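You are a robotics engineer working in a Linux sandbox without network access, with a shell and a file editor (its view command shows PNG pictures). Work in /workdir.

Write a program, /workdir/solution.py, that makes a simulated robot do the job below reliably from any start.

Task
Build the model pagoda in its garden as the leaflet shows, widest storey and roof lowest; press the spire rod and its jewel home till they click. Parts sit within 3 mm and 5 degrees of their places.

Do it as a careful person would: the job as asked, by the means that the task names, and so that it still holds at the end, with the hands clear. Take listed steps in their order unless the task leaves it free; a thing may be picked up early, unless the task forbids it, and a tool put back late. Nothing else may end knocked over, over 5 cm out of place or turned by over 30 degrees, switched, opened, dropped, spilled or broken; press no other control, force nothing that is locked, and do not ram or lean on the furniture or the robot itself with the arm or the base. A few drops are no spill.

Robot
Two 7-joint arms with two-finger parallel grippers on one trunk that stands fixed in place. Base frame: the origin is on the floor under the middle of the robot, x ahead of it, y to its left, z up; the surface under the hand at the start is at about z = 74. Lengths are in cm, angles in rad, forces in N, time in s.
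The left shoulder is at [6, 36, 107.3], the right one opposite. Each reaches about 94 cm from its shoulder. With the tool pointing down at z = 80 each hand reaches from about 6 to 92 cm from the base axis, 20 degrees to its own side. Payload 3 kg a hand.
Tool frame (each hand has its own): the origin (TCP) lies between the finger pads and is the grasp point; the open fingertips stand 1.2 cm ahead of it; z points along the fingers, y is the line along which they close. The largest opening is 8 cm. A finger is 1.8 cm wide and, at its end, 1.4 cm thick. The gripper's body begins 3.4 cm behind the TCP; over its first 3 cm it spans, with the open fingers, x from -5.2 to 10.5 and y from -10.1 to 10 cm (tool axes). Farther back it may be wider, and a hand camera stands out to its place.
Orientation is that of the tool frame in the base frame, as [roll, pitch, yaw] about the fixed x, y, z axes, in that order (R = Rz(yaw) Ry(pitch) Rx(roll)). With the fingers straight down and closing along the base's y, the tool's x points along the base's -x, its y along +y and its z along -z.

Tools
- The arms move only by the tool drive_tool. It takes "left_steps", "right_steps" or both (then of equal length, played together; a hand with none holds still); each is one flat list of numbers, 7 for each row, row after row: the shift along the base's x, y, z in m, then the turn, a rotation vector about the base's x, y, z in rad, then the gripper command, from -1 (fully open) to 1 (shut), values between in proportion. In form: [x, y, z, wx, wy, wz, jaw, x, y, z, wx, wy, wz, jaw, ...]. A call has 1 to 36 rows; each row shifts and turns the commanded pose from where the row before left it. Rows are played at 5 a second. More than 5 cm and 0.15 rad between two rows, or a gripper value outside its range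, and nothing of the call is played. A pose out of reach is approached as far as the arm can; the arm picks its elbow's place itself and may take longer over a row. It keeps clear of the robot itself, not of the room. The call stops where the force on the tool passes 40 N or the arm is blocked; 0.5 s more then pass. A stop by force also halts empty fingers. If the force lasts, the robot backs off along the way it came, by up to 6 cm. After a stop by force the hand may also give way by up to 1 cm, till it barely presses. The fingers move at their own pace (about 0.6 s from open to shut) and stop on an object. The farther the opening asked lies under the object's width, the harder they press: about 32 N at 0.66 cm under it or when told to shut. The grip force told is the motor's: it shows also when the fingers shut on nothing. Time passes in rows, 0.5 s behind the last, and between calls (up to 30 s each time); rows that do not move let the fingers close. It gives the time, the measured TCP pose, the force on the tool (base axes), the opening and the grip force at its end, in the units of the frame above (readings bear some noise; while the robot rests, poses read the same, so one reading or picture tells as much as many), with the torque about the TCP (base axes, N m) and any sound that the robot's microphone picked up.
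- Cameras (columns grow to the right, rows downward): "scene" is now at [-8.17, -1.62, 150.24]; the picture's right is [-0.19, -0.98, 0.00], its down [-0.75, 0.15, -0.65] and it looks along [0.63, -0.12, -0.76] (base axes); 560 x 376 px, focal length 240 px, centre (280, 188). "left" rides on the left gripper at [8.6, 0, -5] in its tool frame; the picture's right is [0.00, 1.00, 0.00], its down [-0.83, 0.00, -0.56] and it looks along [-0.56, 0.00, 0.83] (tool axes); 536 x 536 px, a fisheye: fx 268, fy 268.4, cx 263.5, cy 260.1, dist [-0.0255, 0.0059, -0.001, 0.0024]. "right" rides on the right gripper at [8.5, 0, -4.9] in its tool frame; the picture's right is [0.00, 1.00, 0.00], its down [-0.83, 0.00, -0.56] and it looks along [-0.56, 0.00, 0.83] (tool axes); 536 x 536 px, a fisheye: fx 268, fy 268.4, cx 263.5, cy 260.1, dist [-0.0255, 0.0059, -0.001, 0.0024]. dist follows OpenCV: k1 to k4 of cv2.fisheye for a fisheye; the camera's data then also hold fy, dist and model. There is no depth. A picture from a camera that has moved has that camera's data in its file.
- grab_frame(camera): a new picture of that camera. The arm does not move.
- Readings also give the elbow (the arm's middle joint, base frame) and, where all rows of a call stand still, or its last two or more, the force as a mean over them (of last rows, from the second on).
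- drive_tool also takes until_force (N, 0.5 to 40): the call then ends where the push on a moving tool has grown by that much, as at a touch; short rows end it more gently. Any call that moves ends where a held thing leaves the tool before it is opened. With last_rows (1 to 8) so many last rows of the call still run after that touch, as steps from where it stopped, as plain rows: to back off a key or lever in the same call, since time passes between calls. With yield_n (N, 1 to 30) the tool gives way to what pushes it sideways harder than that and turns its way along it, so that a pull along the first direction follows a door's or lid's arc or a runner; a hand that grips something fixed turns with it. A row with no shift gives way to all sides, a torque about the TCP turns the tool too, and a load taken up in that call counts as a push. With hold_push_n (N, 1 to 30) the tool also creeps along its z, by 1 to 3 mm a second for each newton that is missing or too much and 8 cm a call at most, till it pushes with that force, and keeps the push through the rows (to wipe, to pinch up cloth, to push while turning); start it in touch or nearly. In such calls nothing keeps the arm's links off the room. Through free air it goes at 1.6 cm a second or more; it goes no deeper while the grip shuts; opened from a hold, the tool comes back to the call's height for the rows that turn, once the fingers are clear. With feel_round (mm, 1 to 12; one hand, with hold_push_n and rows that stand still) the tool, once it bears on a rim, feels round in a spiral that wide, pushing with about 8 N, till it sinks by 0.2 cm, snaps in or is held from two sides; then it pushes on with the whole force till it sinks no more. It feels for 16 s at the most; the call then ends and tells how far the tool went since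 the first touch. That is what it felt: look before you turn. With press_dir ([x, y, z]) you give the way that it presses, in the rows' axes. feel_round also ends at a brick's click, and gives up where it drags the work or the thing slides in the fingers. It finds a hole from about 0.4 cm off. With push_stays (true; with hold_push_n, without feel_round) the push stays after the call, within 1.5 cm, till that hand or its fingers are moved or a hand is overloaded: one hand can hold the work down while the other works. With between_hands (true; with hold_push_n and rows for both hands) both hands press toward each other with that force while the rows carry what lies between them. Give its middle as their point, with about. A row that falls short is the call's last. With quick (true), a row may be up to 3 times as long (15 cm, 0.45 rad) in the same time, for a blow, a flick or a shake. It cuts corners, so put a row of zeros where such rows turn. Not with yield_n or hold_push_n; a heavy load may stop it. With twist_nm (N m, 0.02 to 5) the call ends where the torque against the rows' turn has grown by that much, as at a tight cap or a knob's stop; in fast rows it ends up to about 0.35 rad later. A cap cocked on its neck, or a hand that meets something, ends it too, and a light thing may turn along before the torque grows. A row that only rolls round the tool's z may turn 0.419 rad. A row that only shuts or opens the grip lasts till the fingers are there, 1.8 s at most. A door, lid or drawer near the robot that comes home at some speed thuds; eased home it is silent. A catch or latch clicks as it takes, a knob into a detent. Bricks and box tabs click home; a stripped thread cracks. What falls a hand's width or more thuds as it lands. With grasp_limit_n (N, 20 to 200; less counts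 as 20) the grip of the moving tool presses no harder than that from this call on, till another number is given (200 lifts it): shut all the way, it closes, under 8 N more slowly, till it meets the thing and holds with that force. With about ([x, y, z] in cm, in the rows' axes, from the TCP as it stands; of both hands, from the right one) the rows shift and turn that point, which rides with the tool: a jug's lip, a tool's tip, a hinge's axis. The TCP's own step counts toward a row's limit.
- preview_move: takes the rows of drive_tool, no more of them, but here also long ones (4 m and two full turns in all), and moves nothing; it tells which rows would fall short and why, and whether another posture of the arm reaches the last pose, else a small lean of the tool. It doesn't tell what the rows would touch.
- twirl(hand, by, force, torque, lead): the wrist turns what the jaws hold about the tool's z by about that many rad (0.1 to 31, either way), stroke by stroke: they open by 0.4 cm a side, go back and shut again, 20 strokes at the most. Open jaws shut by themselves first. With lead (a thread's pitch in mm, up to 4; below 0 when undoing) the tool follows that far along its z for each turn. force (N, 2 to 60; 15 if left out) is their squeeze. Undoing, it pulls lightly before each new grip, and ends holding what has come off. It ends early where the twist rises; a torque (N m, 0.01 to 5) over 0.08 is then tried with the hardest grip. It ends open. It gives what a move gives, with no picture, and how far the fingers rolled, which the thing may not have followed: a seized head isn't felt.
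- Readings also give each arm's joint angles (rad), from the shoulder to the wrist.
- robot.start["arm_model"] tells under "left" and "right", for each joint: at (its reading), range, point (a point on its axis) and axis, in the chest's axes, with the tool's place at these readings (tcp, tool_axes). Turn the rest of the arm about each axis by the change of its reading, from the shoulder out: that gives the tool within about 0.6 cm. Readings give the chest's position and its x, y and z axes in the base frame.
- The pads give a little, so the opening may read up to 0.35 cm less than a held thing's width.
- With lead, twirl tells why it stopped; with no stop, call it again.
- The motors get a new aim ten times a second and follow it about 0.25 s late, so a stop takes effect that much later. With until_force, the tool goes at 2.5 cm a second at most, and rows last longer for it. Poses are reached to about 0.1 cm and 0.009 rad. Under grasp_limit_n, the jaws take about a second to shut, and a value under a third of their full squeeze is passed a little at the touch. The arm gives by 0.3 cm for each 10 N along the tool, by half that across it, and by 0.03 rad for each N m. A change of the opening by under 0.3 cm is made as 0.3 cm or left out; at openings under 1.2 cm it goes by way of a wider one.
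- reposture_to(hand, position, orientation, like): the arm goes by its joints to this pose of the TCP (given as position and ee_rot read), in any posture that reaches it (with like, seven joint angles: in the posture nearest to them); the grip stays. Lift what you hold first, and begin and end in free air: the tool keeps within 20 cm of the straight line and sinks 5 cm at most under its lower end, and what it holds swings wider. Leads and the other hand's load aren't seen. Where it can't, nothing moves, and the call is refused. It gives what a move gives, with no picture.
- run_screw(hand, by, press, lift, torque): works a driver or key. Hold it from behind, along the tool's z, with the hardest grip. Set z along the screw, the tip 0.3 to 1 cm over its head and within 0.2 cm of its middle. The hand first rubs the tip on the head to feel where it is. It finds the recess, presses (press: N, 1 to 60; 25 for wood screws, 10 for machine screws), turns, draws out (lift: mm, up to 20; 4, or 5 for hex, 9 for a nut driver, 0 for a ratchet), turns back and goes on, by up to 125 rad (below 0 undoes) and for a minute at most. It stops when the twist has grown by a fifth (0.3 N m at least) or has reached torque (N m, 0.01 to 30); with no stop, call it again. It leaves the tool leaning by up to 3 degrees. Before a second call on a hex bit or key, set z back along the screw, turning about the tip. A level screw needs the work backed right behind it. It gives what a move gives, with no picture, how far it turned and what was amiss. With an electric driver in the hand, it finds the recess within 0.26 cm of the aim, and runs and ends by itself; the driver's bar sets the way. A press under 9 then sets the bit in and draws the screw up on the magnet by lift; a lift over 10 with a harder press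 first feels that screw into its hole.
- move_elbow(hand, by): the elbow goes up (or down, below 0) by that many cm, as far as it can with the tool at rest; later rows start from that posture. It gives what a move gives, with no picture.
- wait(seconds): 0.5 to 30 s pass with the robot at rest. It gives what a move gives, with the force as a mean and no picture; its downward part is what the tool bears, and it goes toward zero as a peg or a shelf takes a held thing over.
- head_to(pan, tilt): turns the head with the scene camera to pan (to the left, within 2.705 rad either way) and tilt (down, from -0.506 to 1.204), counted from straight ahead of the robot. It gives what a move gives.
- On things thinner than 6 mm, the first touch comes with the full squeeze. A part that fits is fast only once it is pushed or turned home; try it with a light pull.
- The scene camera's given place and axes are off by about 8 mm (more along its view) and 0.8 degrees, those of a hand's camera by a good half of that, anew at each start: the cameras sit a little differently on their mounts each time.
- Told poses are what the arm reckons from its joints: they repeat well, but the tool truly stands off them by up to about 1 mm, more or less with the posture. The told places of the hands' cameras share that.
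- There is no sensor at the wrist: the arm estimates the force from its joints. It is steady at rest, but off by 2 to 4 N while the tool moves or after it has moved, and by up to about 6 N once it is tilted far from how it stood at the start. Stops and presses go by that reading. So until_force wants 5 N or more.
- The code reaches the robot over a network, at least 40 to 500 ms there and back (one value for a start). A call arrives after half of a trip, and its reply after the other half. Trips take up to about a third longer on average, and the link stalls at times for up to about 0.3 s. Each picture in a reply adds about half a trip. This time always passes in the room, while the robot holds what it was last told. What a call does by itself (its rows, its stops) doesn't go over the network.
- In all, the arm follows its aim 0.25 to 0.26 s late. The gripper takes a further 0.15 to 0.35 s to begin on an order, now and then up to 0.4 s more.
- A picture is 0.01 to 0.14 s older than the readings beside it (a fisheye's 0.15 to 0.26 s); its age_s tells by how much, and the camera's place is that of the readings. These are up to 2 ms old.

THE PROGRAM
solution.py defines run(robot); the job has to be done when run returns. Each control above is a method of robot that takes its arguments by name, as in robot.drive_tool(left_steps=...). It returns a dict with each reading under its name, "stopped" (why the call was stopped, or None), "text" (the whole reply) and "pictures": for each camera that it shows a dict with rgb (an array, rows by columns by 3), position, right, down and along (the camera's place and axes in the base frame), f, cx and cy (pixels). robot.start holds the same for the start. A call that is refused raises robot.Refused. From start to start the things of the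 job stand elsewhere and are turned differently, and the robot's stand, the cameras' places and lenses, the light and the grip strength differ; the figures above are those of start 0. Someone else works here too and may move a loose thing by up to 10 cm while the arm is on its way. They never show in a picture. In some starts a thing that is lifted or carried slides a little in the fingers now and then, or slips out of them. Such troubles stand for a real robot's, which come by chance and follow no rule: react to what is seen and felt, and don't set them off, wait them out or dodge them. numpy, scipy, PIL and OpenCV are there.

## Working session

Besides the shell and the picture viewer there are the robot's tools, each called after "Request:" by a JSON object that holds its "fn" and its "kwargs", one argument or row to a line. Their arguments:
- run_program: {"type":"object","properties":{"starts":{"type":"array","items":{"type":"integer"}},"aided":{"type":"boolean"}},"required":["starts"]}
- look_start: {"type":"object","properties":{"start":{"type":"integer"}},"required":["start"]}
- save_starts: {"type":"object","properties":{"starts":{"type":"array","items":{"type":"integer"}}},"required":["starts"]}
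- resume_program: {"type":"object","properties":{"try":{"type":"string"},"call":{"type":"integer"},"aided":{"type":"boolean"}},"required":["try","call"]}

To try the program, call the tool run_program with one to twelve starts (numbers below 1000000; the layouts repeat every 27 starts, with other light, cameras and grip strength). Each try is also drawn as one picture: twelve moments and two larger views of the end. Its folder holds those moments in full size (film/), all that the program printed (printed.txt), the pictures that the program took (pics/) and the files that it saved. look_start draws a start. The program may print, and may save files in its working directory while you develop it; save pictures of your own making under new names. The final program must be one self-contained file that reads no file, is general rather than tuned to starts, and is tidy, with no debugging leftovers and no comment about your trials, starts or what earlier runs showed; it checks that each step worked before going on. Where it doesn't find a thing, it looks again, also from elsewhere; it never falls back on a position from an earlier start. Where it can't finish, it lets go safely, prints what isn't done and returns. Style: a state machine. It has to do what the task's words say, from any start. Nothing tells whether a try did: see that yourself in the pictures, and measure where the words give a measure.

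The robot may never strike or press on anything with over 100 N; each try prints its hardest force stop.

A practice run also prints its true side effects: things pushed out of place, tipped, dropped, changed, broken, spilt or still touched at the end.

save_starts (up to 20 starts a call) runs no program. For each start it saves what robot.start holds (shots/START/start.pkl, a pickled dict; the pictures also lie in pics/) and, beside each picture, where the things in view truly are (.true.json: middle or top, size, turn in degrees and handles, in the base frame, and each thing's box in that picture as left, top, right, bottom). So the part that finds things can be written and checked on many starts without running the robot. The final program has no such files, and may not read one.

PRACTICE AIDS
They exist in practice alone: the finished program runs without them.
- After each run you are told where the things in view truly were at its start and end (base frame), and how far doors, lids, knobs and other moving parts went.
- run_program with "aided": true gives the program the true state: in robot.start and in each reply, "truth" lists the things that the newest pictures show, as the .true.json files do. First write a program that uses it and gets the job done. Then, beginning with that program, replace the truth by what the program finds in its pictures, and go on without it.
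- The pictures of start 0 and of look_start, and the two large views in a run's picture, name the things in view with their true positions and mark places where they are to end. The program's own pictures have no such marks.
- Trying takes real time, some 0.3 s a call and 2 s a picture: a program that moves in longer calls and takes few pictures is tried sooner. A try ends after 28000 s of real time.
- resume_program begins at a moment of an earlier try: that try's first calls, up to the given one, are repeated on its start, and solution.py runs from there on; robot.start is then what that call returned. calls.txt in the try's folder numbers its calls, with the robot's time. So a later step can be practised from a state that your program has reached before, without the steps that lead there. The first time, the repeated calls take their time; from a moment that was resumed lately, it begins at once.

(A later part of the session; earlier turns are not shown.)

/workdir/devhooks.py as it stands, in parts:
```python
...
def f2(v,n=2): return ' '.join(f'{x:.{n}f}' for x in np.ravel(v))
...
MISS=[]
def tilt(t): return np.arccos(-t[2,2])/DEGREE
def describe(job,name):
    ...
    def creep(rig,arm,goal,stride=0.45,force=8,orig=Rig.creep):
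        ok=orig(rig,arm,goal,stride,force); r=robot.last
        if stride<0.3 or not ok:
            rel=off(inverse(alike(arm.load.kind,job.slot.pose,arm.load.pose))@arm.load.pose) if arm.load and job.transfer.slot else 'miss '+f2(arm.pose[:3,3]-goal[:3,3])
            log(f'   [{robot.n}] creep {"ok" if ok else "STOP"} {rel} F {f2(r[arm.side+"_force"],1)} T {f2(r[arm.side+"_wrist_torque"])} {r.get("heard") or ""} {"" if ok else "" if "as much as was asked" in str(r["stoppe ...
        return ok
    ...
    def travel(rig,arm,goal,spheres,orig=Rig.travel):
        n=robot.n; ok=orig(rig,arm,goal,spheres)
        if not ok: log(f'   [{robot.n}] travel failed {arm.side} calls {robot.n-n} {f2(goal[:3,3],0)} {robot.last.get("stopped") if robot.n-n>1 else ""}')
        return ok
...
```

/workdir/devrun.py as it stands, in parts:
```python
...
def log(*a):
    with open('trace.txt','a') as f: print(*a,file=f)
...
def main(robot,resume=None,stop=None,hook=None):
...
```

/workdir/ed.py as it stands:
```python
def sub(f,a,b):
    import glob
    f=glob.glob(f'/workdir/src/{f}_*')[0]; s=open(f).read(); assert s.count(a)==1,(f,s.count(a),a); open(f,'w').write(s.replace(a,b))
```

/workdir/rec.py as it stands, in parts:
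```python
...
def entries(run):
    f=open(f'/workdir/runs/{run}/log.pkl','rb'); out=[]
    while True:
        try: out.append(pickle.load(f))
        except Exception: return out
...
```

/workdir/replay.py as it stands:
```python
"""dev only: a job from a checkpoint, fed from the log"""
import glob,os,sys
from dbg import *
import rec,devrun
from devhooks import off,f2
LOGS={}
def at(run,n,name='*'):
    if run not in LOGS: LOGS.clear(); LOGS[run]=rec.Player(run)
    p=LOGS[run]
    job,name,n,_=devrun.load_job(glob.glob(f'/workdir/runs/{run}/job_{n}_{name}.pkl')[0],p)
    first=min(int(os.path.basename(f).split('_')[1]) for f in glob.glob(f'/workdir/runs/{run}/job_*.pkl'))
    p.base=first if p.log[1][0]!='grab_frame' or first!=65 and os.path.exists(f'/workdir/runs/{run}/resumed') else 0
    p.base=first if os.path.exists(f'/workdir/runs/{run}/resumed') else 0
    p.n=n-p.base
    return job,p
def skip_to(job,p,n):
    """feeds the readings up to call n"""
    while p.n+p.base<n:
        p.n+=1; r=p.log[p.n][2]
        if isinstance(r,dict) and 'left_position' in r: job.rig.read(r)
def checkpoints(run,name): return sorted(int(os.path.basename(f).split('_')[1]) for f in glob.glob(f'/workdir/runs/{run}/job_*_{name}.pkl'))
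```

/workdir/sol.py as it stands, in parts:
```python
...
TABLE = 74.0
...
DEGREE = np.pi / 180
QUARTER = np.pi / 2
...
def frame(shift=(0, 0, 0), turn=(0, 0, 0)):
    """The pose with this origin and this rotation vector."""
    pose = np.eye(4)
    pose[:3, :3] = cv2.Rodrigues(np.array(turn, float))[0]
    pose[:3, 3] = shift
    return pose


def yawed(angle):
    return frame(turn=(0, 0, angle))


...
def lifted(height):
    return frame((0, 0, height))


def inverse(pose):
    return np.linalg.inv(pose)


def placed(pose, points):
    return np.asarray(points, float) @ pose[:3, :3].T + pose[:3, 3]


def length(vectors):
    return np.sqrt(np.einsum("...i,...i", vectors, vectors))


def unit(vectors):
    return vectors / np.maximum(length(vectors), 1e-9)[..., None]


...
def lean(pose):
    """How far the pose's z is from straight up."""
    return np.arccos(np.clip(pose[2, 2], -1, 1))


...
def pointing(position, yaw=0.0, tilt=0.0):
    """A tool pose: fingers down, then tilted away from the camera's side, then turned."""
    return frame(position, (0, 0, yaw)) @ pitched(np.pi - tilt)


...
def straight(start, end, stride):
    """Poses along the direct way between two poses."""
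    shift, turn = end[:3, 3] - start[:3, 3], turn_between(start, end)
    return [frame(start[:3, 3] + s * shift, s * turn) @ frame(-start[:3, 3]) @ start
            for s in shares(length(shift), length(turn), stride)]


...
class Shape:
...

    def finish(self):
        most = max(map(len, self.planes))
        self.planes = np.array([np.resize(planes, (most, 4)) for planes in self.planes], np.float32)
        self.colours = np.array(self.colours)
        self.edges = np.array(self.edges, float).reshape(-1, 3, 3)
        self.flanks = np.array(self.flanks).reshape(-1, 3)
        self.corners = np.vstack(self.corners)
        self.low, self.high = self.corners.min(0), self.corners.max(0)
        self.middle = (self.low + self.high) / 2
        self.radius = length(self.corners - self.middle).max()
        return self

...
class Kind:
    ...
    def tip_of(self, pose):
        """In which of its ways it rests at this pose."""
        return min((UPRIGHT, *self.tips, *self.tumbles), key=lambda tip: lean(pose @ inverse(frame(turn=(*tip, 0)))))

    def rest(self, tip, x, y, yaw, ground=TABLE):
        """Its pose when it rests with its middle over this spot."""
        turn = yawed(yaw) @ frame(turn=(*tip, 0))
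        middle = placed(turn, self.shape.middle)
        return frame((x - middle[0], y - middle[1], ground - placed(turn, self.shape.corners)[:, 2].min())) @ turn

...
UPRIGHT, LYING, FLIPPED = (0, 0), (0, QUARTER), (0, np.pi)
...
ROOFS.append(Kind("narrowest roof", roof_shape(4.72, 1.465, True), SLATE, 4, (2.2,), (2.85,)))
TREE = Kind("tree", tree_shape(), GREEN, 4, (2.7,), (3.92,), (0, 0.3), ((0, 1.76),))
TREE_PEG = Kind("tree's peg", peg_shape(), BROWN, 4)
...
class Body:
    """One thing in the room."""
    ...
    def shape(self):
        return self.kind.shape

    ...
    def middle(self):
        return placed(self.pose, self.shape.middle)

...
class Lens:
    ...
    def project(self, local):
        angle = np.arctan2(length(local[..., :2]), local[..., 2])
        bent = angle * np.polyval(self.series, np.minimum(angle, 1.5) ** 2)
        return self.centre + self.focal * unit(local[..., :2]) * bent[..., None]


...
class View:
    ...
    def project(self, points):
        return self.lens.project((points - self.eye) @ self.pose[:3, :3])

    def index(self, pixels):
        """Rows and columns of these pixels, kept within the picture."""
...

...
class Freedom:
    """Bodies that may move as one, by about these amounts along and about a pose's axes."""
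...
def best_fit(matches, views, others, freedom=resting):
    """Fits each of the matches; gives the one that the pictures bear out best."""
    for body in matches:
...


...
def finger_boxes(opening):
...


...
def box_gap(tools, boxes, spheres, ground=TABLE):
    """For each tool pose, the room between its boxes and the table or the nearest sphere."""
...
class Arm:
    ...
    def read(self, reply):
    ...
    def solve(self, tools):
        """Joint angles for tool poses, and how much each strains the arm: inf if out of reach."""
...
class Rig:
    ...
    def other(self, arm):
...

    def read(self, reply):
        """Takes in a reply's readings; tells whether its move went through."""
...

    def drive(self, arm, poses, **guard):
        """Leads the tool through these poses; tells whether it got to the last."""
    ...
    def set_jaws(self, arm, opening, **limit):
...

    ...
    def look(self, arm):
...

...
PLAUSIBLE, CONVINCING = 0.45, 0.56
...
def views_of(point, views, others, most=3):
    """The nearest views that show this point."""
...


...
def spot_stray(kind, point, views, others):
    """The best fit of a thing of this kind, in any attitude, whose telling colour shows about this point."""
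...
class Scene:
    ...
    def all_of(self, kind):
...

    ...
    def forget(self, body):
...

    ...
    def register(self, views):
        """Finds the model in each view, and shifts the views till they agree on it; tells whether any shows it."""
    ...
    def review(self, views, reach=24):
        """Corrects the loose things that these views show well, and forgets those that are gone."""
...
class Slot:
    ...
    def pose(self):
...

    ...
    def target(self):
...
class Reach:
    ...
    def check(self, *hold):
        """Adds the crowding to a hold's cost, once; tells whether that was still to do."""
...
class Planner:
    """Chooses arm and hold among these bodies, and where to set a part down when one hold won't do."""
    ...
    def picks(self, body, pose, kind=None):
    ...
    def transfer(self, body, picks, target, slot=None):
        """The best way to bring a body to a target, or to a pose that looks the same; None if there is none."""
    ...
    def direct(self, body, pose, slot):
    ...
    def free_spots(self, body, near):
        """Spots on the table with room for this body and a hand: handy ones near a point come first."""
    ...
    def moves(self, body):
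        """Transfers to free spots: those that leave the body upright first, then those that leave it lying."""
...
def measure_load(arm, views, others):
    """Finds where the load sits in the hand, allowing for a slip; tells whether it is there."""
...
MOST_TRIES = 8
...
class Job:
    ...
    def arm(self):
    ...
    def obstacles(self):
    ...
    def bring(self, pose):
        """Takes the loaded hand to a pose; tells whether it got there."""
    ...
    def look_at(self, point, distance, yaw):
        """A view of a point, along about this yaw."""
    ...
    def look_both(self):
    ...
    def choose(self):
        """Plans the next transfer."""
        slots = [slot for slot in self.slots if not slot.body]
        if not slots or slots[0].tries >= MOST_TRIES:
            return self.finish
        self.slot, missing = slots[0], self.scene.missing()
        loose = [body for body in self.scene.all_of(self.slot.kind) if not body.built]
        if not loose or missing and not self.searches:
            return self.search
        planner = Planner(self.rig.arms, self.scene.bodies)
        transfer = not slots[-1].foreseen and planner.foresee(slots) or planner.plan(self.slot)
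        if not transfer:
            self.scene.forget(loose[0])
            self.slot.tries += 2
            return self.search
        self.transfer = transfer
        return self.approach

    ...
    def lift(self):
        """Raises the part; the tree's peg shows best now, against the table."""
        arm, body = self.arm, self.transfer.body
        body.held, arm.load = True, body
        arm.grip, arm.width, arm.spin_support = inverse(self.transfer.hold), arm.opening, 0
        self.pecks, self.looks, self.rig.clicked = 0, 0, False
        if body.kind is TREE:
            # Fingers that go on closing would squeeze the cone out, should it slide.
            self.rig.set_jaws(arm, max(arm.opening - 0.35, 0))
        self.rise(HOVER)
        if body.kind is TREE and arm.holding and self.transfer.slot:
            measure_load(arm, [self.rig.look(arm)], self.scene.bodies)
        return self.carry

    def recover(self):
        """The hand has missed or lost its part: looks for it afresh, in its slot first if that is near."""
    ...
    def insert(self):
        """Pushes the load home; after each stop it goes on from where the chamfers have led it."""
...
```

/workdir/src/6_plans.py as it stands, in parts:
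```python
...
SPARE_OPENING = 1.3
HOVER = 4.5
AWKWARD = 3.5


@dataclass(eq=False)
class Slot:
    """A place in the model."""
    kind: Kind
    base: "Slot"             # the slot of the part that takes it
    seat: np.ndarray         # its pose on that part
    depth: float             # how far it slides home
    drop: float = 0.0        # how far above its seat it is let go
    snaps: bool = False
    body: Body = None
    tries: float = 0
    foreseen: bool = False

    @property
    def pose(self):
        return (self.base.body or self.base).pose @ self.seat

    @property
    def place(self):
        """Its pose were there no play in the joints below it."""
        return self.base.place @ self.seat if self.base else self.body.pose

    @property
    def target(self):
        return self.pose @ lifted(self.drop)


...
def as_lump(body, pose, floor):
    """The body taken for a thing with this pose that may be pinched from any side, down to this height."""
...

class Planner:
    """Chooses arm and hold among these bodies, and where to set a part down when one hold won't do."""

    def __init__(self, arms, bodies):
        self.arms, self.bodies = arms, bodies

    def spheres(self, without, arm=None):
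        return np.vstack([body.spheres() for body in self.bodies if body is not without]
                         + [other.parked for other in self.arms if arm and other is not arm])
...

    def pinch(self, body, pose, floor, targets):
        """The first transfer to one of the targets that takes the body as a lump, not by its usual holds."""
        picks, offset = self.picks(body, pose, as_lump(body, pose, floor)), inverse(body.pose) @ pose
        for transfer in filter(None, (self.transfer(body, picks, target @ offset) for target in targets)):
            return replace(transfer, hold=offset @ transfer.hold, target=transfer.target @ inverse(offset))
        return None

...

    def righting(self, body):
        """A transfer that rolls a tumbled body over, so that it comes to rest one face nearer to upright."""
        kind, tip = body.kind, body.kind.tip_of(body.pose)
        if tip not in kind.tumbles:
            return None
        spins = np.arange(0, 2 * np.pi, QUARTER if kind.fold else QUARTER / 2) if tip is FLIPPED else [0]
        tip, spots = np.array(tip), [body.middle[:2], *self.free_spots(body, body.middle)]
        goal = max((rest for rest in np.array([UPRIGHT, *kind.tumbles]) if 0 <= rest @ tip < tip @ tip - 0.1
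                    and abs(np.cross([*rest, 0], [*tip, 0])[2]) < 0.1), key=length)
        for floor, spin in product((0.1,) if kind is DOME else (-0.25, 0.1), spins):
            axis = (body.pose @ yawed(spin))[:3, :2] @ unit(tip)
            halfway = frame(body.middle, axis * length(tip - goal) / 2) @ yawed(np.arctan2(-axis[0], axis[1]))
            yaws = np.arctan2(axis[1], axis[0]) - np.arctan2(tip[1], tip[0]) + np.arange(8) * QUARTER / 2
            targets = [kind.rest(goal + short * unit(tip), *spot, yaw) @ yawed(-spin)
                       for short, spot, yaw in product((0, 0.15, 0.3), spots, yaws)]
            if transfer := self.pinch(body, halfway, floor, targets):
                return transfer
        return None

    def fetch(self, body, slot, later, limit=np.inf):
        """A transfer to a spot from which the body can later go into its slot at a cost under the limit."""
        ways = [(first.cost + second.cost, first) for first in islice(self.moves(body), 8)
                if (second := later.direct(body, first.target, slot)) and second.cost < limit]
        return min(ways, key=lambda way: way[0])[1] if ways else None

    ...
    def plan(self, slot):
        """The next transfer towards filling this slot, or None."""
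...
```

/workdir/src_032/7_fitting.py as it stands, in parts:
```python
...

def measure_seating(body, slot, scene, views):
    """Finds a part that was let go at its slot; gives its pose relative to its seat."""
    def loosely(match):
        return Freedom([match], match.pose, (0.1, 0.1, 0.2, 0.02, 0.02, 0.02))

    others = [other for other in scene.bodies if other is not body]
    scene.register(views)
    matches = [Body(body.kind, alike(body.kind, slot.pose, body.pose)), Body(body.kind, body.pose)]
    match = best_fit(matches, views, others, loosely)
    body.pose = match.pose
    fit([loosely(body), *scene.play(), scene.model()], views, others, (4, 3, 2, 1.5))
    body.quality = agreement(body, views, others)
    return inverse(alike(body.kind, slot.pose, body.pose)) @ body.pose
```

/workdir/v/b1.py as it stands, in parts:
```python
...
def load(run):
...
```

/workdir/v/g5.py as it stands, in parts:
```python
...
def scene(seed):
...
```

```bash
cd /workdir && echo == 10; sed -E 's/ t[0-9]+ cpu[0-9]+//' runs/033_start10/trace.txt | grep "===\|DROP\|search\|recover" | cut -c1-130 | head -16; echo == 15;  sed -n '/DROP rod/,/DROP dome/p' runs/033_start15/trace.txt | sed -E 's/ t[0-9]+ cpu[0-9]+//' | grep -v "travel failed" | cut -c1-150 | head -40
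```

```text
== 10
[68] approach === VIA narrow storey r c0.6 w4.3 t8/7 y100/-135 at 73.8 -8.9 75.1
[84] approach === VIA ring stack r c0.0 w1.7 t0/0 y14/180 at 79.4 -10.6 75.7
[98] approach === tree r c0.0 w2.7 t0/0 y40/-15 at 49.2 14.9 78.2
   DROP tree 10/16 from 65 -7 79 truth {(69.8 -6.2 75.6 107)}
[115] recover 
[128] search missing ['tree']
[167] approach === VIA tree r c4.1 w3.7 t8/8 y180/-0 at 69.8 -6.2 75.5
[185] approach === VIA tree r c3.0 w3.4 t15/15 y-15/-0 at 45.8 -37.3 75.5
[199] approach === VIA tree r c3.0 w3.4 t15/15 y0/0 at 38.1 -47.4 75.5
[213] approach === VIA tree r c3.4 w3.5 t15/15 y0/0 at 45.5 -37.5 75.5
[227] approach === VIA tree r c3.5 w3.5 t15/15 y-0/-0 at 38.0 -47.5 75.5
[241] approach === VIA tree r c3.6 w3.6 t15/15 y-0/-0 at 45.6 -37.6 75.4
[255] approach === VIA tree r c3.9 w3.6 t15/15 y0/0 at 37.9 -47.5 75.5
[269] approach === VIA tree r c3.8 w3.6 t15/15 y0/-0 at 45.5 -37.6 75.5
[283] approach === VIA tree r c3.8 w3.6 t15/15 y0/-0 at 38.0 -47.5 75.5
[297] approach === VIA tree r c3.7 w3.6 t8/8 y15/-0 at 45.5 -37.5 75.5
== 15
   DROP rod 20/29 from 64 -22 97 truth {(69.9 -12.1 74.3 90)}
[556] recover 
[558] verify 
[566] choose miss 0.05 -0.04 0.31 1d ax 0.03 0.01 q0.20
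[566] search missing ['rod']
[576] choose miss -0.00 -0.03 0.15 1d ax 0.04 0.05 q0.07
[576] approach === VIA rod l c2.8 w6.8 t8/8 y-135/-150 at 69.2 -11.4 74.3
[582] choose 
[582] approach === VIA rod r c3.4 w6.8 t8/8 y-150/30 at 69.8 -12.0 74.3
[588] grasp q0.71 at 69.81 -12.37 74.28
[591] lift 
[592] carry open 6.65 F39.4 spin0.00 yaw126
[595] set_down 
   [596] creep STOP miss -0.07 0.06 0.12 F -0.4 1.2 1.2 T -0.06 -0.05 0.09  
[599] choose 
[599] approach === rod r c4.8 w0.6 t0/90 y126/-92 at 49.9 -2.4 74.3
[602] grasp q0.83 at 49.86 -2.47 74.30
[605] lift 
[606] carry open 0.46 F39.4 spin0.00 yaw-54
[609] watch 
[611] align observer az135 rise22 d20 t34
   [613] joint -0.10 0.07 2.14 / -0.2 0.4 0.0 grip -0.11 0.02 -0.05 / -0.3 0.5 0.0 q0.64 base q0.55 drift -0.05 0.00 -0.01 garden 59.69 -24.95 74.12
[617] align 
   [619] joint 0.06 -0.05 1.51 / -0.1 -0.5 0.0 grip -0.07 -0.04 -0.07 / -0.4 -0.2 -0.0 q0.65 base q0.58 drift -0.02 -0.04 0.01 garden 59.72 -24.94 74.
[619] insert 
   [624] creep STOP 0.05 -0.05 0.12 / -0.2 -0.2 -0.0 F -2.1 0.4 -0.1 T 0.13 0.00 -0.17 snap 
[624] press 
   [625] creep STOP 0.10 -0.12 0.10 / -0.3 -0.5 -0.0 F -2.4 -0.1 3.4 T 0.07 0.07 -0.14  
[625] release 
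[628] verify 
[632] choose miss -0.00 0.04 0.14 1d ax 0.02 0.01 q0.74
[632] approach === dome r c2.8 w2.1 t0/0 y15/179 at 41.2 -27.6 74.6
[636] grasp q0.88 at 41.36 -27.68 74.59
[639] lift 
[640] carry open 1.98 F39.1 spin0.00 yaw-7
   DROP dome 21/41 from 51 -26 103 truth {(60.8 -16.8 1.1 90) (62.4 -19.4 1.1 90)}
```

```bash
cd /workdir && export PYTHONPATH=$PYTHONPATH:. && python3 - <<'E'
from replay import *
import rec
for s in (9,12,13,15,11):
    L=rec.entries(f'033_start{s}'); t={}
    for n,k,r in L:
        if isinstance(r,dict):
            for x in r.get('truth') or []: t[x['name']]=x
    print(s,[(n,x['tilt']) for n,x in t.items() if x['tilt']>2 and x['centre'][2]>76.5])
job,p=at('033_start10',213,'choose')
b=job.scene.all_of(TREE)[0]; print(f2(b.middle,1),lean(b.pose)/DEGREE,f2(b.pose[:3,2]),TREE.tip_of(b.pose), f2(b.pose[:3,0]))
pl=Planner(job.rig.arms,job.scene.bodies)
for pk in pl.picks(b,b.pose):
    fin=np.argwhere(np.isfinite(pk.costs)); print(pk.arm.side,len(fin))
    for h in fin: pk.check(*h)
    print('  after crowding',np.isfinite(pk.costs).sum())
print(pl.free_spots(b,b.middle))
ms=list(islice(pl.moves(b),12))
for m in ms: print(m.arm.side,round(m.cost,1),f2(m.target[:3,3],0),round(lean(m.target)/DEGREE),bool(pl.direct(b,m.target,job.slot)))
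E
```

```text
9 [('spire rod', 180)]
12 [('ring stack', 180)]
13 []
15 []
11 []
45.5 -37.5 75.5 107.18352856965952 -0.95 -0.08 -0.30 (0, 1.76) 0.30 -0.07 -0.95
right 65
  after crowding 0
left 24
  after crowding 0
[array([ 38. , -47.5]), array([48., 15.])]
```

```bash
cd /workdir && export PYTHONPATH=$PYTHONPATH:. && python3 v/show.py 033_start14:600:69.2,4.6,76,9 033_start14:612:69.2,4.6,76,9 033_start8:850:80.1,7.9,76.3,8:n 033_start8:855:80.1,7.9,76.3,8:n
```

```text
(no output)
```

View /workdir/v/a.png

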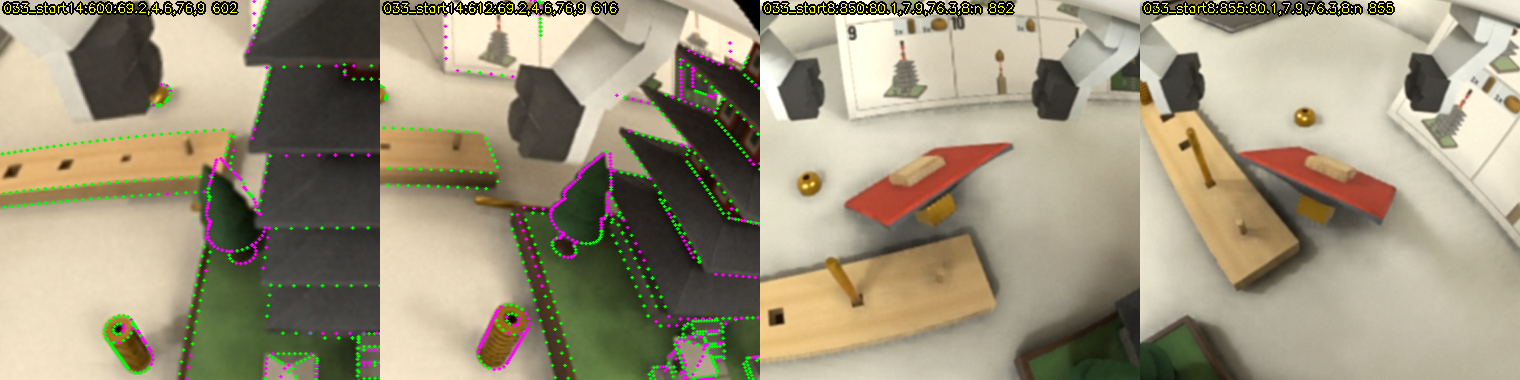

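```bash
cd /workdir && export PYTHONPATH=$PYTHONPATH:. && python3 - <<'E'
from replay import *
job,p=at('033_start10',213,'choose')
b=job.scene.all_of(TREE)[0]
print('lowest',placed(b.pose,b.shape.corners)[:,2].min(), lean(TREE.rest(TREE.tips[0],0,0,0))/DEGREE, placed(TREE.rest(TREE.tips[0],0,0,0),TREE.shape.middle))
pl=Planner(job.rig.arms,job.scene.bodies)
pk=pl.picks(b,b.pose)[0]; out=[]
for h in map(tuple,np.argwhere(np.isfinite(pk.costs))):
    tool=pk.tools[h]; way=np.array([tool]); w=pk.widths[h]; E=np.zeros((0,4))
    out.append((round(pk.costs[h],1),round(np.arccos(-tool[2,2])/DEGREE),round(abs(tool[2,1]),2),*[round(box_gap(way,bx,sp)[0],2) for bx in (finger_boxes(w)+finger_boxes(w+1.3),PALM_BOXES+CAMERA_BOXES) for sp in (E,pk.spheres)]))
for o in sorted(out)[:8]: print(*o)
job,p=at('033_start14',625,'choose') if 625 in checkpoints('033_start14','choose') else (None,None)
print([ (f2(x.middle,1),round(x.quality,2),f2(x.pose[:3,2])) for x in job.scene.all_of(ROD)], f2(job.scene.all_of(RACK)[0].middle,1))
ims=[]
for run in ('033_start9','033_start12','033_start13','033_start15'):
    for c in checkpoints(run,'grasp'):
        cps=[x for x in checkpoints(run,'approach') if x<c]
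        job,p=at(run,cps[-1],'approach'); b=job.transfer.body
        if b.kind is ROD and lean(b.pose)>1 and job.transfer.slot:
            skip_to(job,p,c-1); v=job.rig.look(job.arm); job.scene.review([v])
            e=placed(inverse(b.pose),v.eye); a=np.arctan2(e[1],e[0])
            P=np.stack(np.meshgrid(np.arange(-.8,.8,.02),np.arange(7.2,-.4,-.02)),-1); uv=v.project(placed(b.pose@yawed(a),np.dstack([0*P[...,0],P]))).astype(np.float32)
            ims.append(cv2.remap(v.image,uv,None,cv2.INTER_CUBIC)[:,:,::-1])
    c=[x for x in checkpoints(run,'align') if at(run,x,'align')[0].slot.kind is ROD][0]
    job,p=at(run,c,'align'); vs=job.look_both(); measure_load(job.arm,vs,job.scene.bodies); b=job.arm.load; v=vs[0]
    e=placed(inverse(b.pose),v.eye); a=np.arctan2(e[1],e[0]); uv=v.project(placed(b.pose@yawed(a),np.dstack([0*P[...,0],P]))).astype(np.float32)
    ims+= [cv2.remap(v.image,uv,None,cv2.INTER_CUBIC)[:,:,::-1], 0*ims[0][:,:15]]
cv2.imwrite('v/a.png',cv2.resize(np.hstack(ims),None,fx=1.4,fy=1.4))
E
```

```text
lowest 73.93098779802541 100.84057194302488 [ 0.    0.   75.45]
1.7 11 0.09 -0.41 -0.41 3.23 3.21
1.7 11 0.09 -0.41 -0.41 3.23 3.21
1.9 11 0.09 -0.13 -0.13 3.52 3.39
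1.9 13 0.16 -0.64 -0.64 2.5 2.5
2.0 11 0.09 -0.13 -0.13 3.52 3.39
2.2 13 0.16 -0.35 -0.35 2.78 2.78
3.1 22 0.33 -1.18 -1.18 0.57 0.57
3.1 22 0.33 -1.18 -1.18 0.57 0.57
[('69.1 4.6 74.3', np.float64(0.62), '-0.14 -0.99 0.00')] 73.9 19.2 74.7
```

View /workdir/v/a.png

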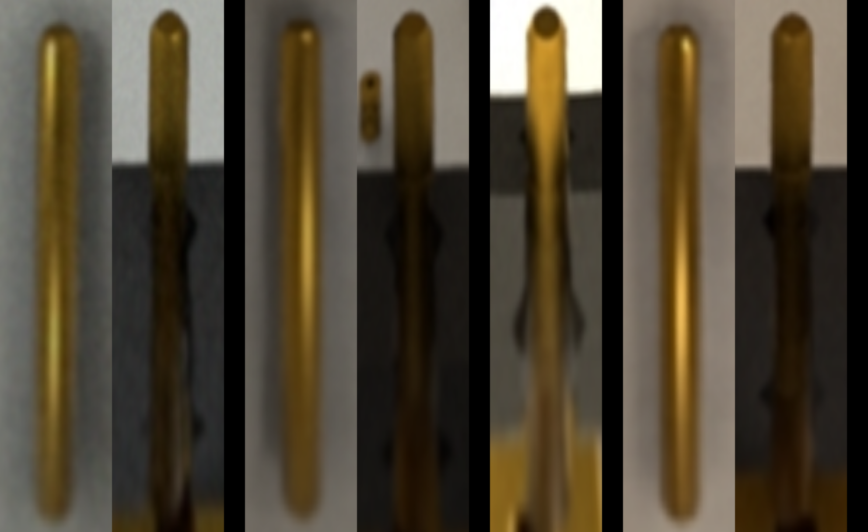

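```bash
cd /workdir && export PYTHONPATH=$PYTHONPATH:. && python3 - <<'E'
from ed import sub
sub(2,'(3.92,), (0, 0.3), ((0, 1.76),))','(3.92,), (0, 0.3, 0.6), ((0, 1.76), (0, 1.87)))')
# righting: back to one axis, flipped things change hands instead
s=open('src/6_plans.py').read()
a=s.index('    def righting'); b=s.index('    def fetch')
s=s[:a]+'''    def righting(self, body):
        """A transfer that rolls a tumbled body over, so that it comes to rest one face nearer to upright."""
        kind, tip = body.kind, body.kind.tip_of(body.pose)
        if tip not in kind.tumbles or tip is FLIPPED:
            return None
        tip, spots = np.array(tip), [body.middle[:2], *self.free_spots(body, body.middle)]
        goal = max((rest for rest in np.array([UPRIGHT, *kind.tumbles]) if 0 <= rest @ tip < tip @ tip - 0.1
                    and abs(np.cross([*rest, 0], [*tip, 0])[2]) < 0.1), key=length)
        axis = body.pose[:3, :2] @ unit(tip)
        halfway = frame(body.middle, axis * length(tip - goal) / 2) @ yawed(np.arctan2(-axis[0], axis[1]))
        yaws = np.arctan2(axis[1], axis[0]) - np.arctan2(tip[1], tip[0]) + np.arange(8) * QUARTER / 2
        targets = [kind.rest(goal + short * unit(tip), *spot, yaw)
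                   for short, spot, yaw in product((0, 0.15, 0.3), spots, yaws)]
        return self.pinch(body, halfway, (-0.25, 0.1), targets)

'''+s[b:]
a=s.index('    def pinch(self'); b=s.index('    def righting')
s=s[:a]+'''    def pinch(self, body, pose, floors, targets):
        """The first transfer to one of the targets that takes the body as a lump, not by its usual holds."""
        offset = inverse(body.pose) @ pose
        for floor in floors:
            picks = self.picks(body, pose, as_lump(body, pose, floor))
            for transfer in filter(None, (self.transfer(body, picks, target @ offset) for target in targets)):
                return replace(transfer, hold=offset @ transfer.hold, target=transfer.target @ inverse(offset))
        return None

    def pinch_out(self, body):
        """A transfer that moves the body to a free spot as it lies, pinched from whichever side has room."""
        levels = placed(body.pose, body.shape.corners)[:, 2]
        foot = frame((*body.middle[:2], levels.min())) @ yawed(np.arctan2(-body.pose[0, 1], body.pose[1, 1]))
        targets = [frame((*spot, TABLE) - foot[:3, 3]) @ body.pose for spot in self.free_spots(body, body.middle)]
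        return self.pinch(body, foot, (0.15, np.ptp(levels) - 1), targets)

'''+s[b:]
s=s.replace('''class Planner:''','''def meeting(giver, taker):
    """A pose in which one hand offers its load, and the hold by which the other takes it from the far side, crosswise."""
    kind, best = giver.load.kind, (np.inf, None, None)
    offers = np.array([frame(MEETING_PLACE, (giver.sign * QUARTER, 0, 0)) @ yawed((k + 0.5) * QUARTER) for k in range(4)])
    for side in range(kind.sides):
        hold = yawed(2 * np.pi * side / kind.sides) @ pointing((0, 0, kind.floors[0] + 1.2))
        facing = giver.grip @ hold
        if abs(facing[1, 1]) < 0.14 and facing[2, 2] < -0.96:
            strains = giver.solve(offers)[1] + taker.solve(offers @ facing)[1]
            if strains.min() < best[0]:
                best = strains.min(), offers[strains.argmin()], hold
    return best[1:]


class Planner:''')
s=s.replace('AWKWARD = 3.5\n','AWKWARD = 3.5\nMEETING_PLACE = (40, 0, TABLE + 24)\n')
open('src/6_plans.py','w').write(s)

sub(8,'''        body.held, arm.load = True, body
        arm.grip, arm.width, arm.spin_support = inverse(self.transfer.hold), arm.opening, 0
''','''        arm.take(body, self.transfer.hold)
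''')
sub(4,'''    @property
    def holding(self):''','''    def take(self, body, hold):
        body.held, self.load = True, body
        self.grip, self.width, self.spin_support = inverse(hold), self.opening, 0

    @property
    def holding(self):''')
sub(8,'''        return self.carry

    def recover(self):''','''        return self.hand_over if body.kind.tip_of(body.pose) is FLIPPED else self.carry

    def hand_over(self):
        """Offers an upside-down load to the other hand, which takes it by its top and so has it upright."""
        rig, giver, taker = self.rig, self.arm, self.rig.other(self.arm)
        body, width, back = giver.load, giver.load.kind.widths[0], lifted(-2 * HOVER)
        offer, hold = meeting(giver, taker)
        taker.asked = width + SPARE_OPENING
        if not (hold is not None and self.bring(offer) and rig.travel(taker, body.pose @ hold @ back, self.obstacles())
                and measure_load(giver, self.look_both()[::-1], self.scene.bodies)):
            return self.carry
        rig.drive(taker, straight(taker.aim, body.pose @ hold @ lifted(-2.5), 1))
        if rig.creep(taker, body.pose @ hold):
            rig.set_jaws(taker, 0, grasp_limit_n=200)
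        if abs(taker.opening - width) < 0.4:
            giver.load = None
            taker.take(body, hold)
            self.origin = pointing((*self.transfer.target[:2, 3], TABLE + hold[2, 3])) @ taker.grip
            self.transfer = replace(self.transfer, arm=taker, hold=hold, width=width, target=self.origin)
        empty = rig.other(self.arm)
        rig.set_jaws(empty, width + SPARE_OPENING)
        rig.drive(empty, straight(empty.aim, empty.pose @ back, 1))
        return self.carry

    def recover(self):''')
sub(8,'''        if not slots or slots[0].tries >= MOST_TRIES:
            return self.finish
''','''        if not slots:
            return self.inspect
        if slots[0].tries >= MOST_TRIES:
            return self.finish
''')
sub(8,'''    def finish(self):''','''    def inspect(self):
        """Looks whether the parts in the garden have kept their places while the pagoda went up."""
        scene, (tree, stair) = self.scene, self.slots[:2]
        views = [view for slot, yaw in [(tree, -0.7), (tree, -1.8), (stair, -0.6), (stair, 0.6)]
                 for view in self.look_at(slot.body.middle, 21, yaw)]
        scene.register(views)
        for slot in self.slots[:4]:
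            if knocked := knocked_out(slot, views, scene.bodies):
                scene.forget(slot.body)
                scene.bodies += [knocked] * bool(knocked.quality > CONVINCING)
                slot.body, slot.tries = None, slot.tries + 2
        return self.finish if all(slot.body for slot in self.slots) else self.choose

    def finish(self):''')
s=open('src/7_fitting.py').read().rstrip('\n')
s+='''


def knocked_out(slot, views, bodies):
    """The best guess at where a slot's part is, if the views show that it has left its seat; else None."""
    others = [other for other in bodies if other is not slot.body]
    near = views_of(slot.body.middle, views, others, 2)
    seated = best_fit([Body(slot.kind, slot.body.pose)], near, others, loosely)
    if len(near) < 2 or seated.quality > CONVINCING and lean(seated.pose) < 4 * DEGREE:
        return None
    stray = spot_stray(slot.kind, slot.body.middle, near, others)
    moved = length(stray.middle - slot.body.middle) > 0.3 or lean(stray.pose) > 5 * DEGREE
    return stray if moved and stray.quality > seated.quality - 0.02 else None


'''
s=s.replace('''def measure_seating(body, slot, scene, views):
    """Finds a part that was let go at its slot; gives its pose relative to its seat."""
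    def loosely(match):
        return Freedom([match], match.pose, (0.1, 0.1, 0.2, 0.02, 0.02, 0.02))

''','''def loosely(body):
    return Freedom([body], body.pose, (0.1, 0.1, 0.2, 0.02, 0.02, 0.02))


def measure_seating(body, slot, scene, views):
    """Finds a part that was let go at its slot; gives its pose relative to its seat."""
''')
open('src/7_fitting.py','w').write(s)
s=open('devhooks.py').read()
s=s.replace("np.arccos(-t[2,2])","np.arccos(np.clip(-t[2,2],-1,1))")
s+='''    def knocked(slot,views,bodies,orig=sol.knocked_out):
        k=orig(slot,views,bodies); o=[b for b in bodies if b is not slot.body]; near=views_of(slot.body.middle,views,o,2)
        b=best_fit([Body(slot.kind,slot.body.pose)],near,o,loosely)
        log(f'   INSPECT {slot.kind.name} n{len(near)} q{b.quality:.2f} {lean(b.pose)/DEGREE:.1f}d {length(b.middle-slot.body.middle):.2f}',k and f'KNOCKED {f2(k.middle-slot.body.middle)} {lean(k.pose)/DEGREE:.0f}d q{k.quality:.2f}' or ''); return k
    sol.knocked_out=knocked
'''
open('devhooks.py','w').write(s)
E
./build.sh; python3 - <<'E'
from replay import *
sys.path.insert(0,'v'); from b2 import describe
job,p=at('033_start10',213,'choose'); print(describe(Planner(job.rig.arms,job.scene.bodies).plan(job.slot)))
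job,p=at('033_start9',727,'choose'); tr=Planner(job.rig.arms,job.scene.bodies).plan(job.slot); print(describe(tr))
for g,t in (job.rig.arms,job.rig.arms[::-1]):
    g.take(tr.body,tr.hold); o,h=meeting(g,t); print(g.side,o is not None and (g.solve(o[None]),t.solve((o@g.grip@h)[None]),t.solve((o@g.grip@h@lifted(-9))[None])[1]))
E
cat > solution.py <<'E'
import sys; sys.path.insert(0,'/workdir')
import devrun
def run(robot): devrun.main(robot,resume='/workdir/runs/033_start9/job_727_choose.pkl')
E
```

```text
VIA tree r c2.9 w3.4 t8/8 [ 45. -37.]>[ 42. -48.]
VIA dome r c1.8 w2.1 t0/0 [50. -5.]>[40.  5.]
right ((array([[ 0.43,  0.1 ,  0.03,  2.63,  2.  ,  1.39, -1.98]]), array([0.3])), (array([[ 0.36,  0.08,  0.06,  2.65,  1.96,  1.4 , -0.41]]), array([0.25])), array([0.27]))
left ((array([[ 0.39,  0.1 ,  0.07,  2.63,  1.99,  1.38, -0.41]]), array([0.3])), (array([[0.39, 0.08, 0.03, 2.65, 1.96, 1.41, 1.16]]), array([0.25])), array([0.27]))
```

```bash
cd /workdir && ls && wc -l src/* sol.py && cat solution.py && cat build.sh && ls runs | tail -20
```

```text
__pycache__
brief.py
brief2.py
build.sh
cal0.pkl
cal1.pkl
dbg.py
dev.py
devhooks.py
devrun.py
ed.py
exp1.py
explore1.py
f1.py
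f2.py
f3.py
f4.py
f5.py
f6.py
f7.py
fitdev.py
garden27.pkl
js.py
k1.py
kin.py
old
pics
rec.py
replay.py
runs
shots
sol.py
solution.py
src
src_021
src_023
src_032
start0
stats.py
stress.py
truth27.pkl
v
vlib.py
   129 src/1_geometry.py
   342 src/2_shapes.py
   306 src/3_vision.py
   294 src/4_arms.py
   381 src/5_scene.py
   291 src/6_plans.py
   102 src/7_fitting.py
   466 src/8_states.py
  2311 sol.py
  4622 total
import sys; sys.path.insert(0,'/workdir')
import devrun
def run(robot): devrun.main(robot,resume='/workdir/runs/033_start9/job_727_choose.pkl')
#!/bin/bash
cd /workdir; cat src/[0-9]_*.py > sol.py
030_start50
030_start52
030_start53
031_start50
032_start0
032_start1
032_start2
032_start3
032_start4
032_start5
032_start6
032_start7
033_start10
033_start11
033_start12
033_start13
033_start14
033_start15
033_start8
033_start9
```

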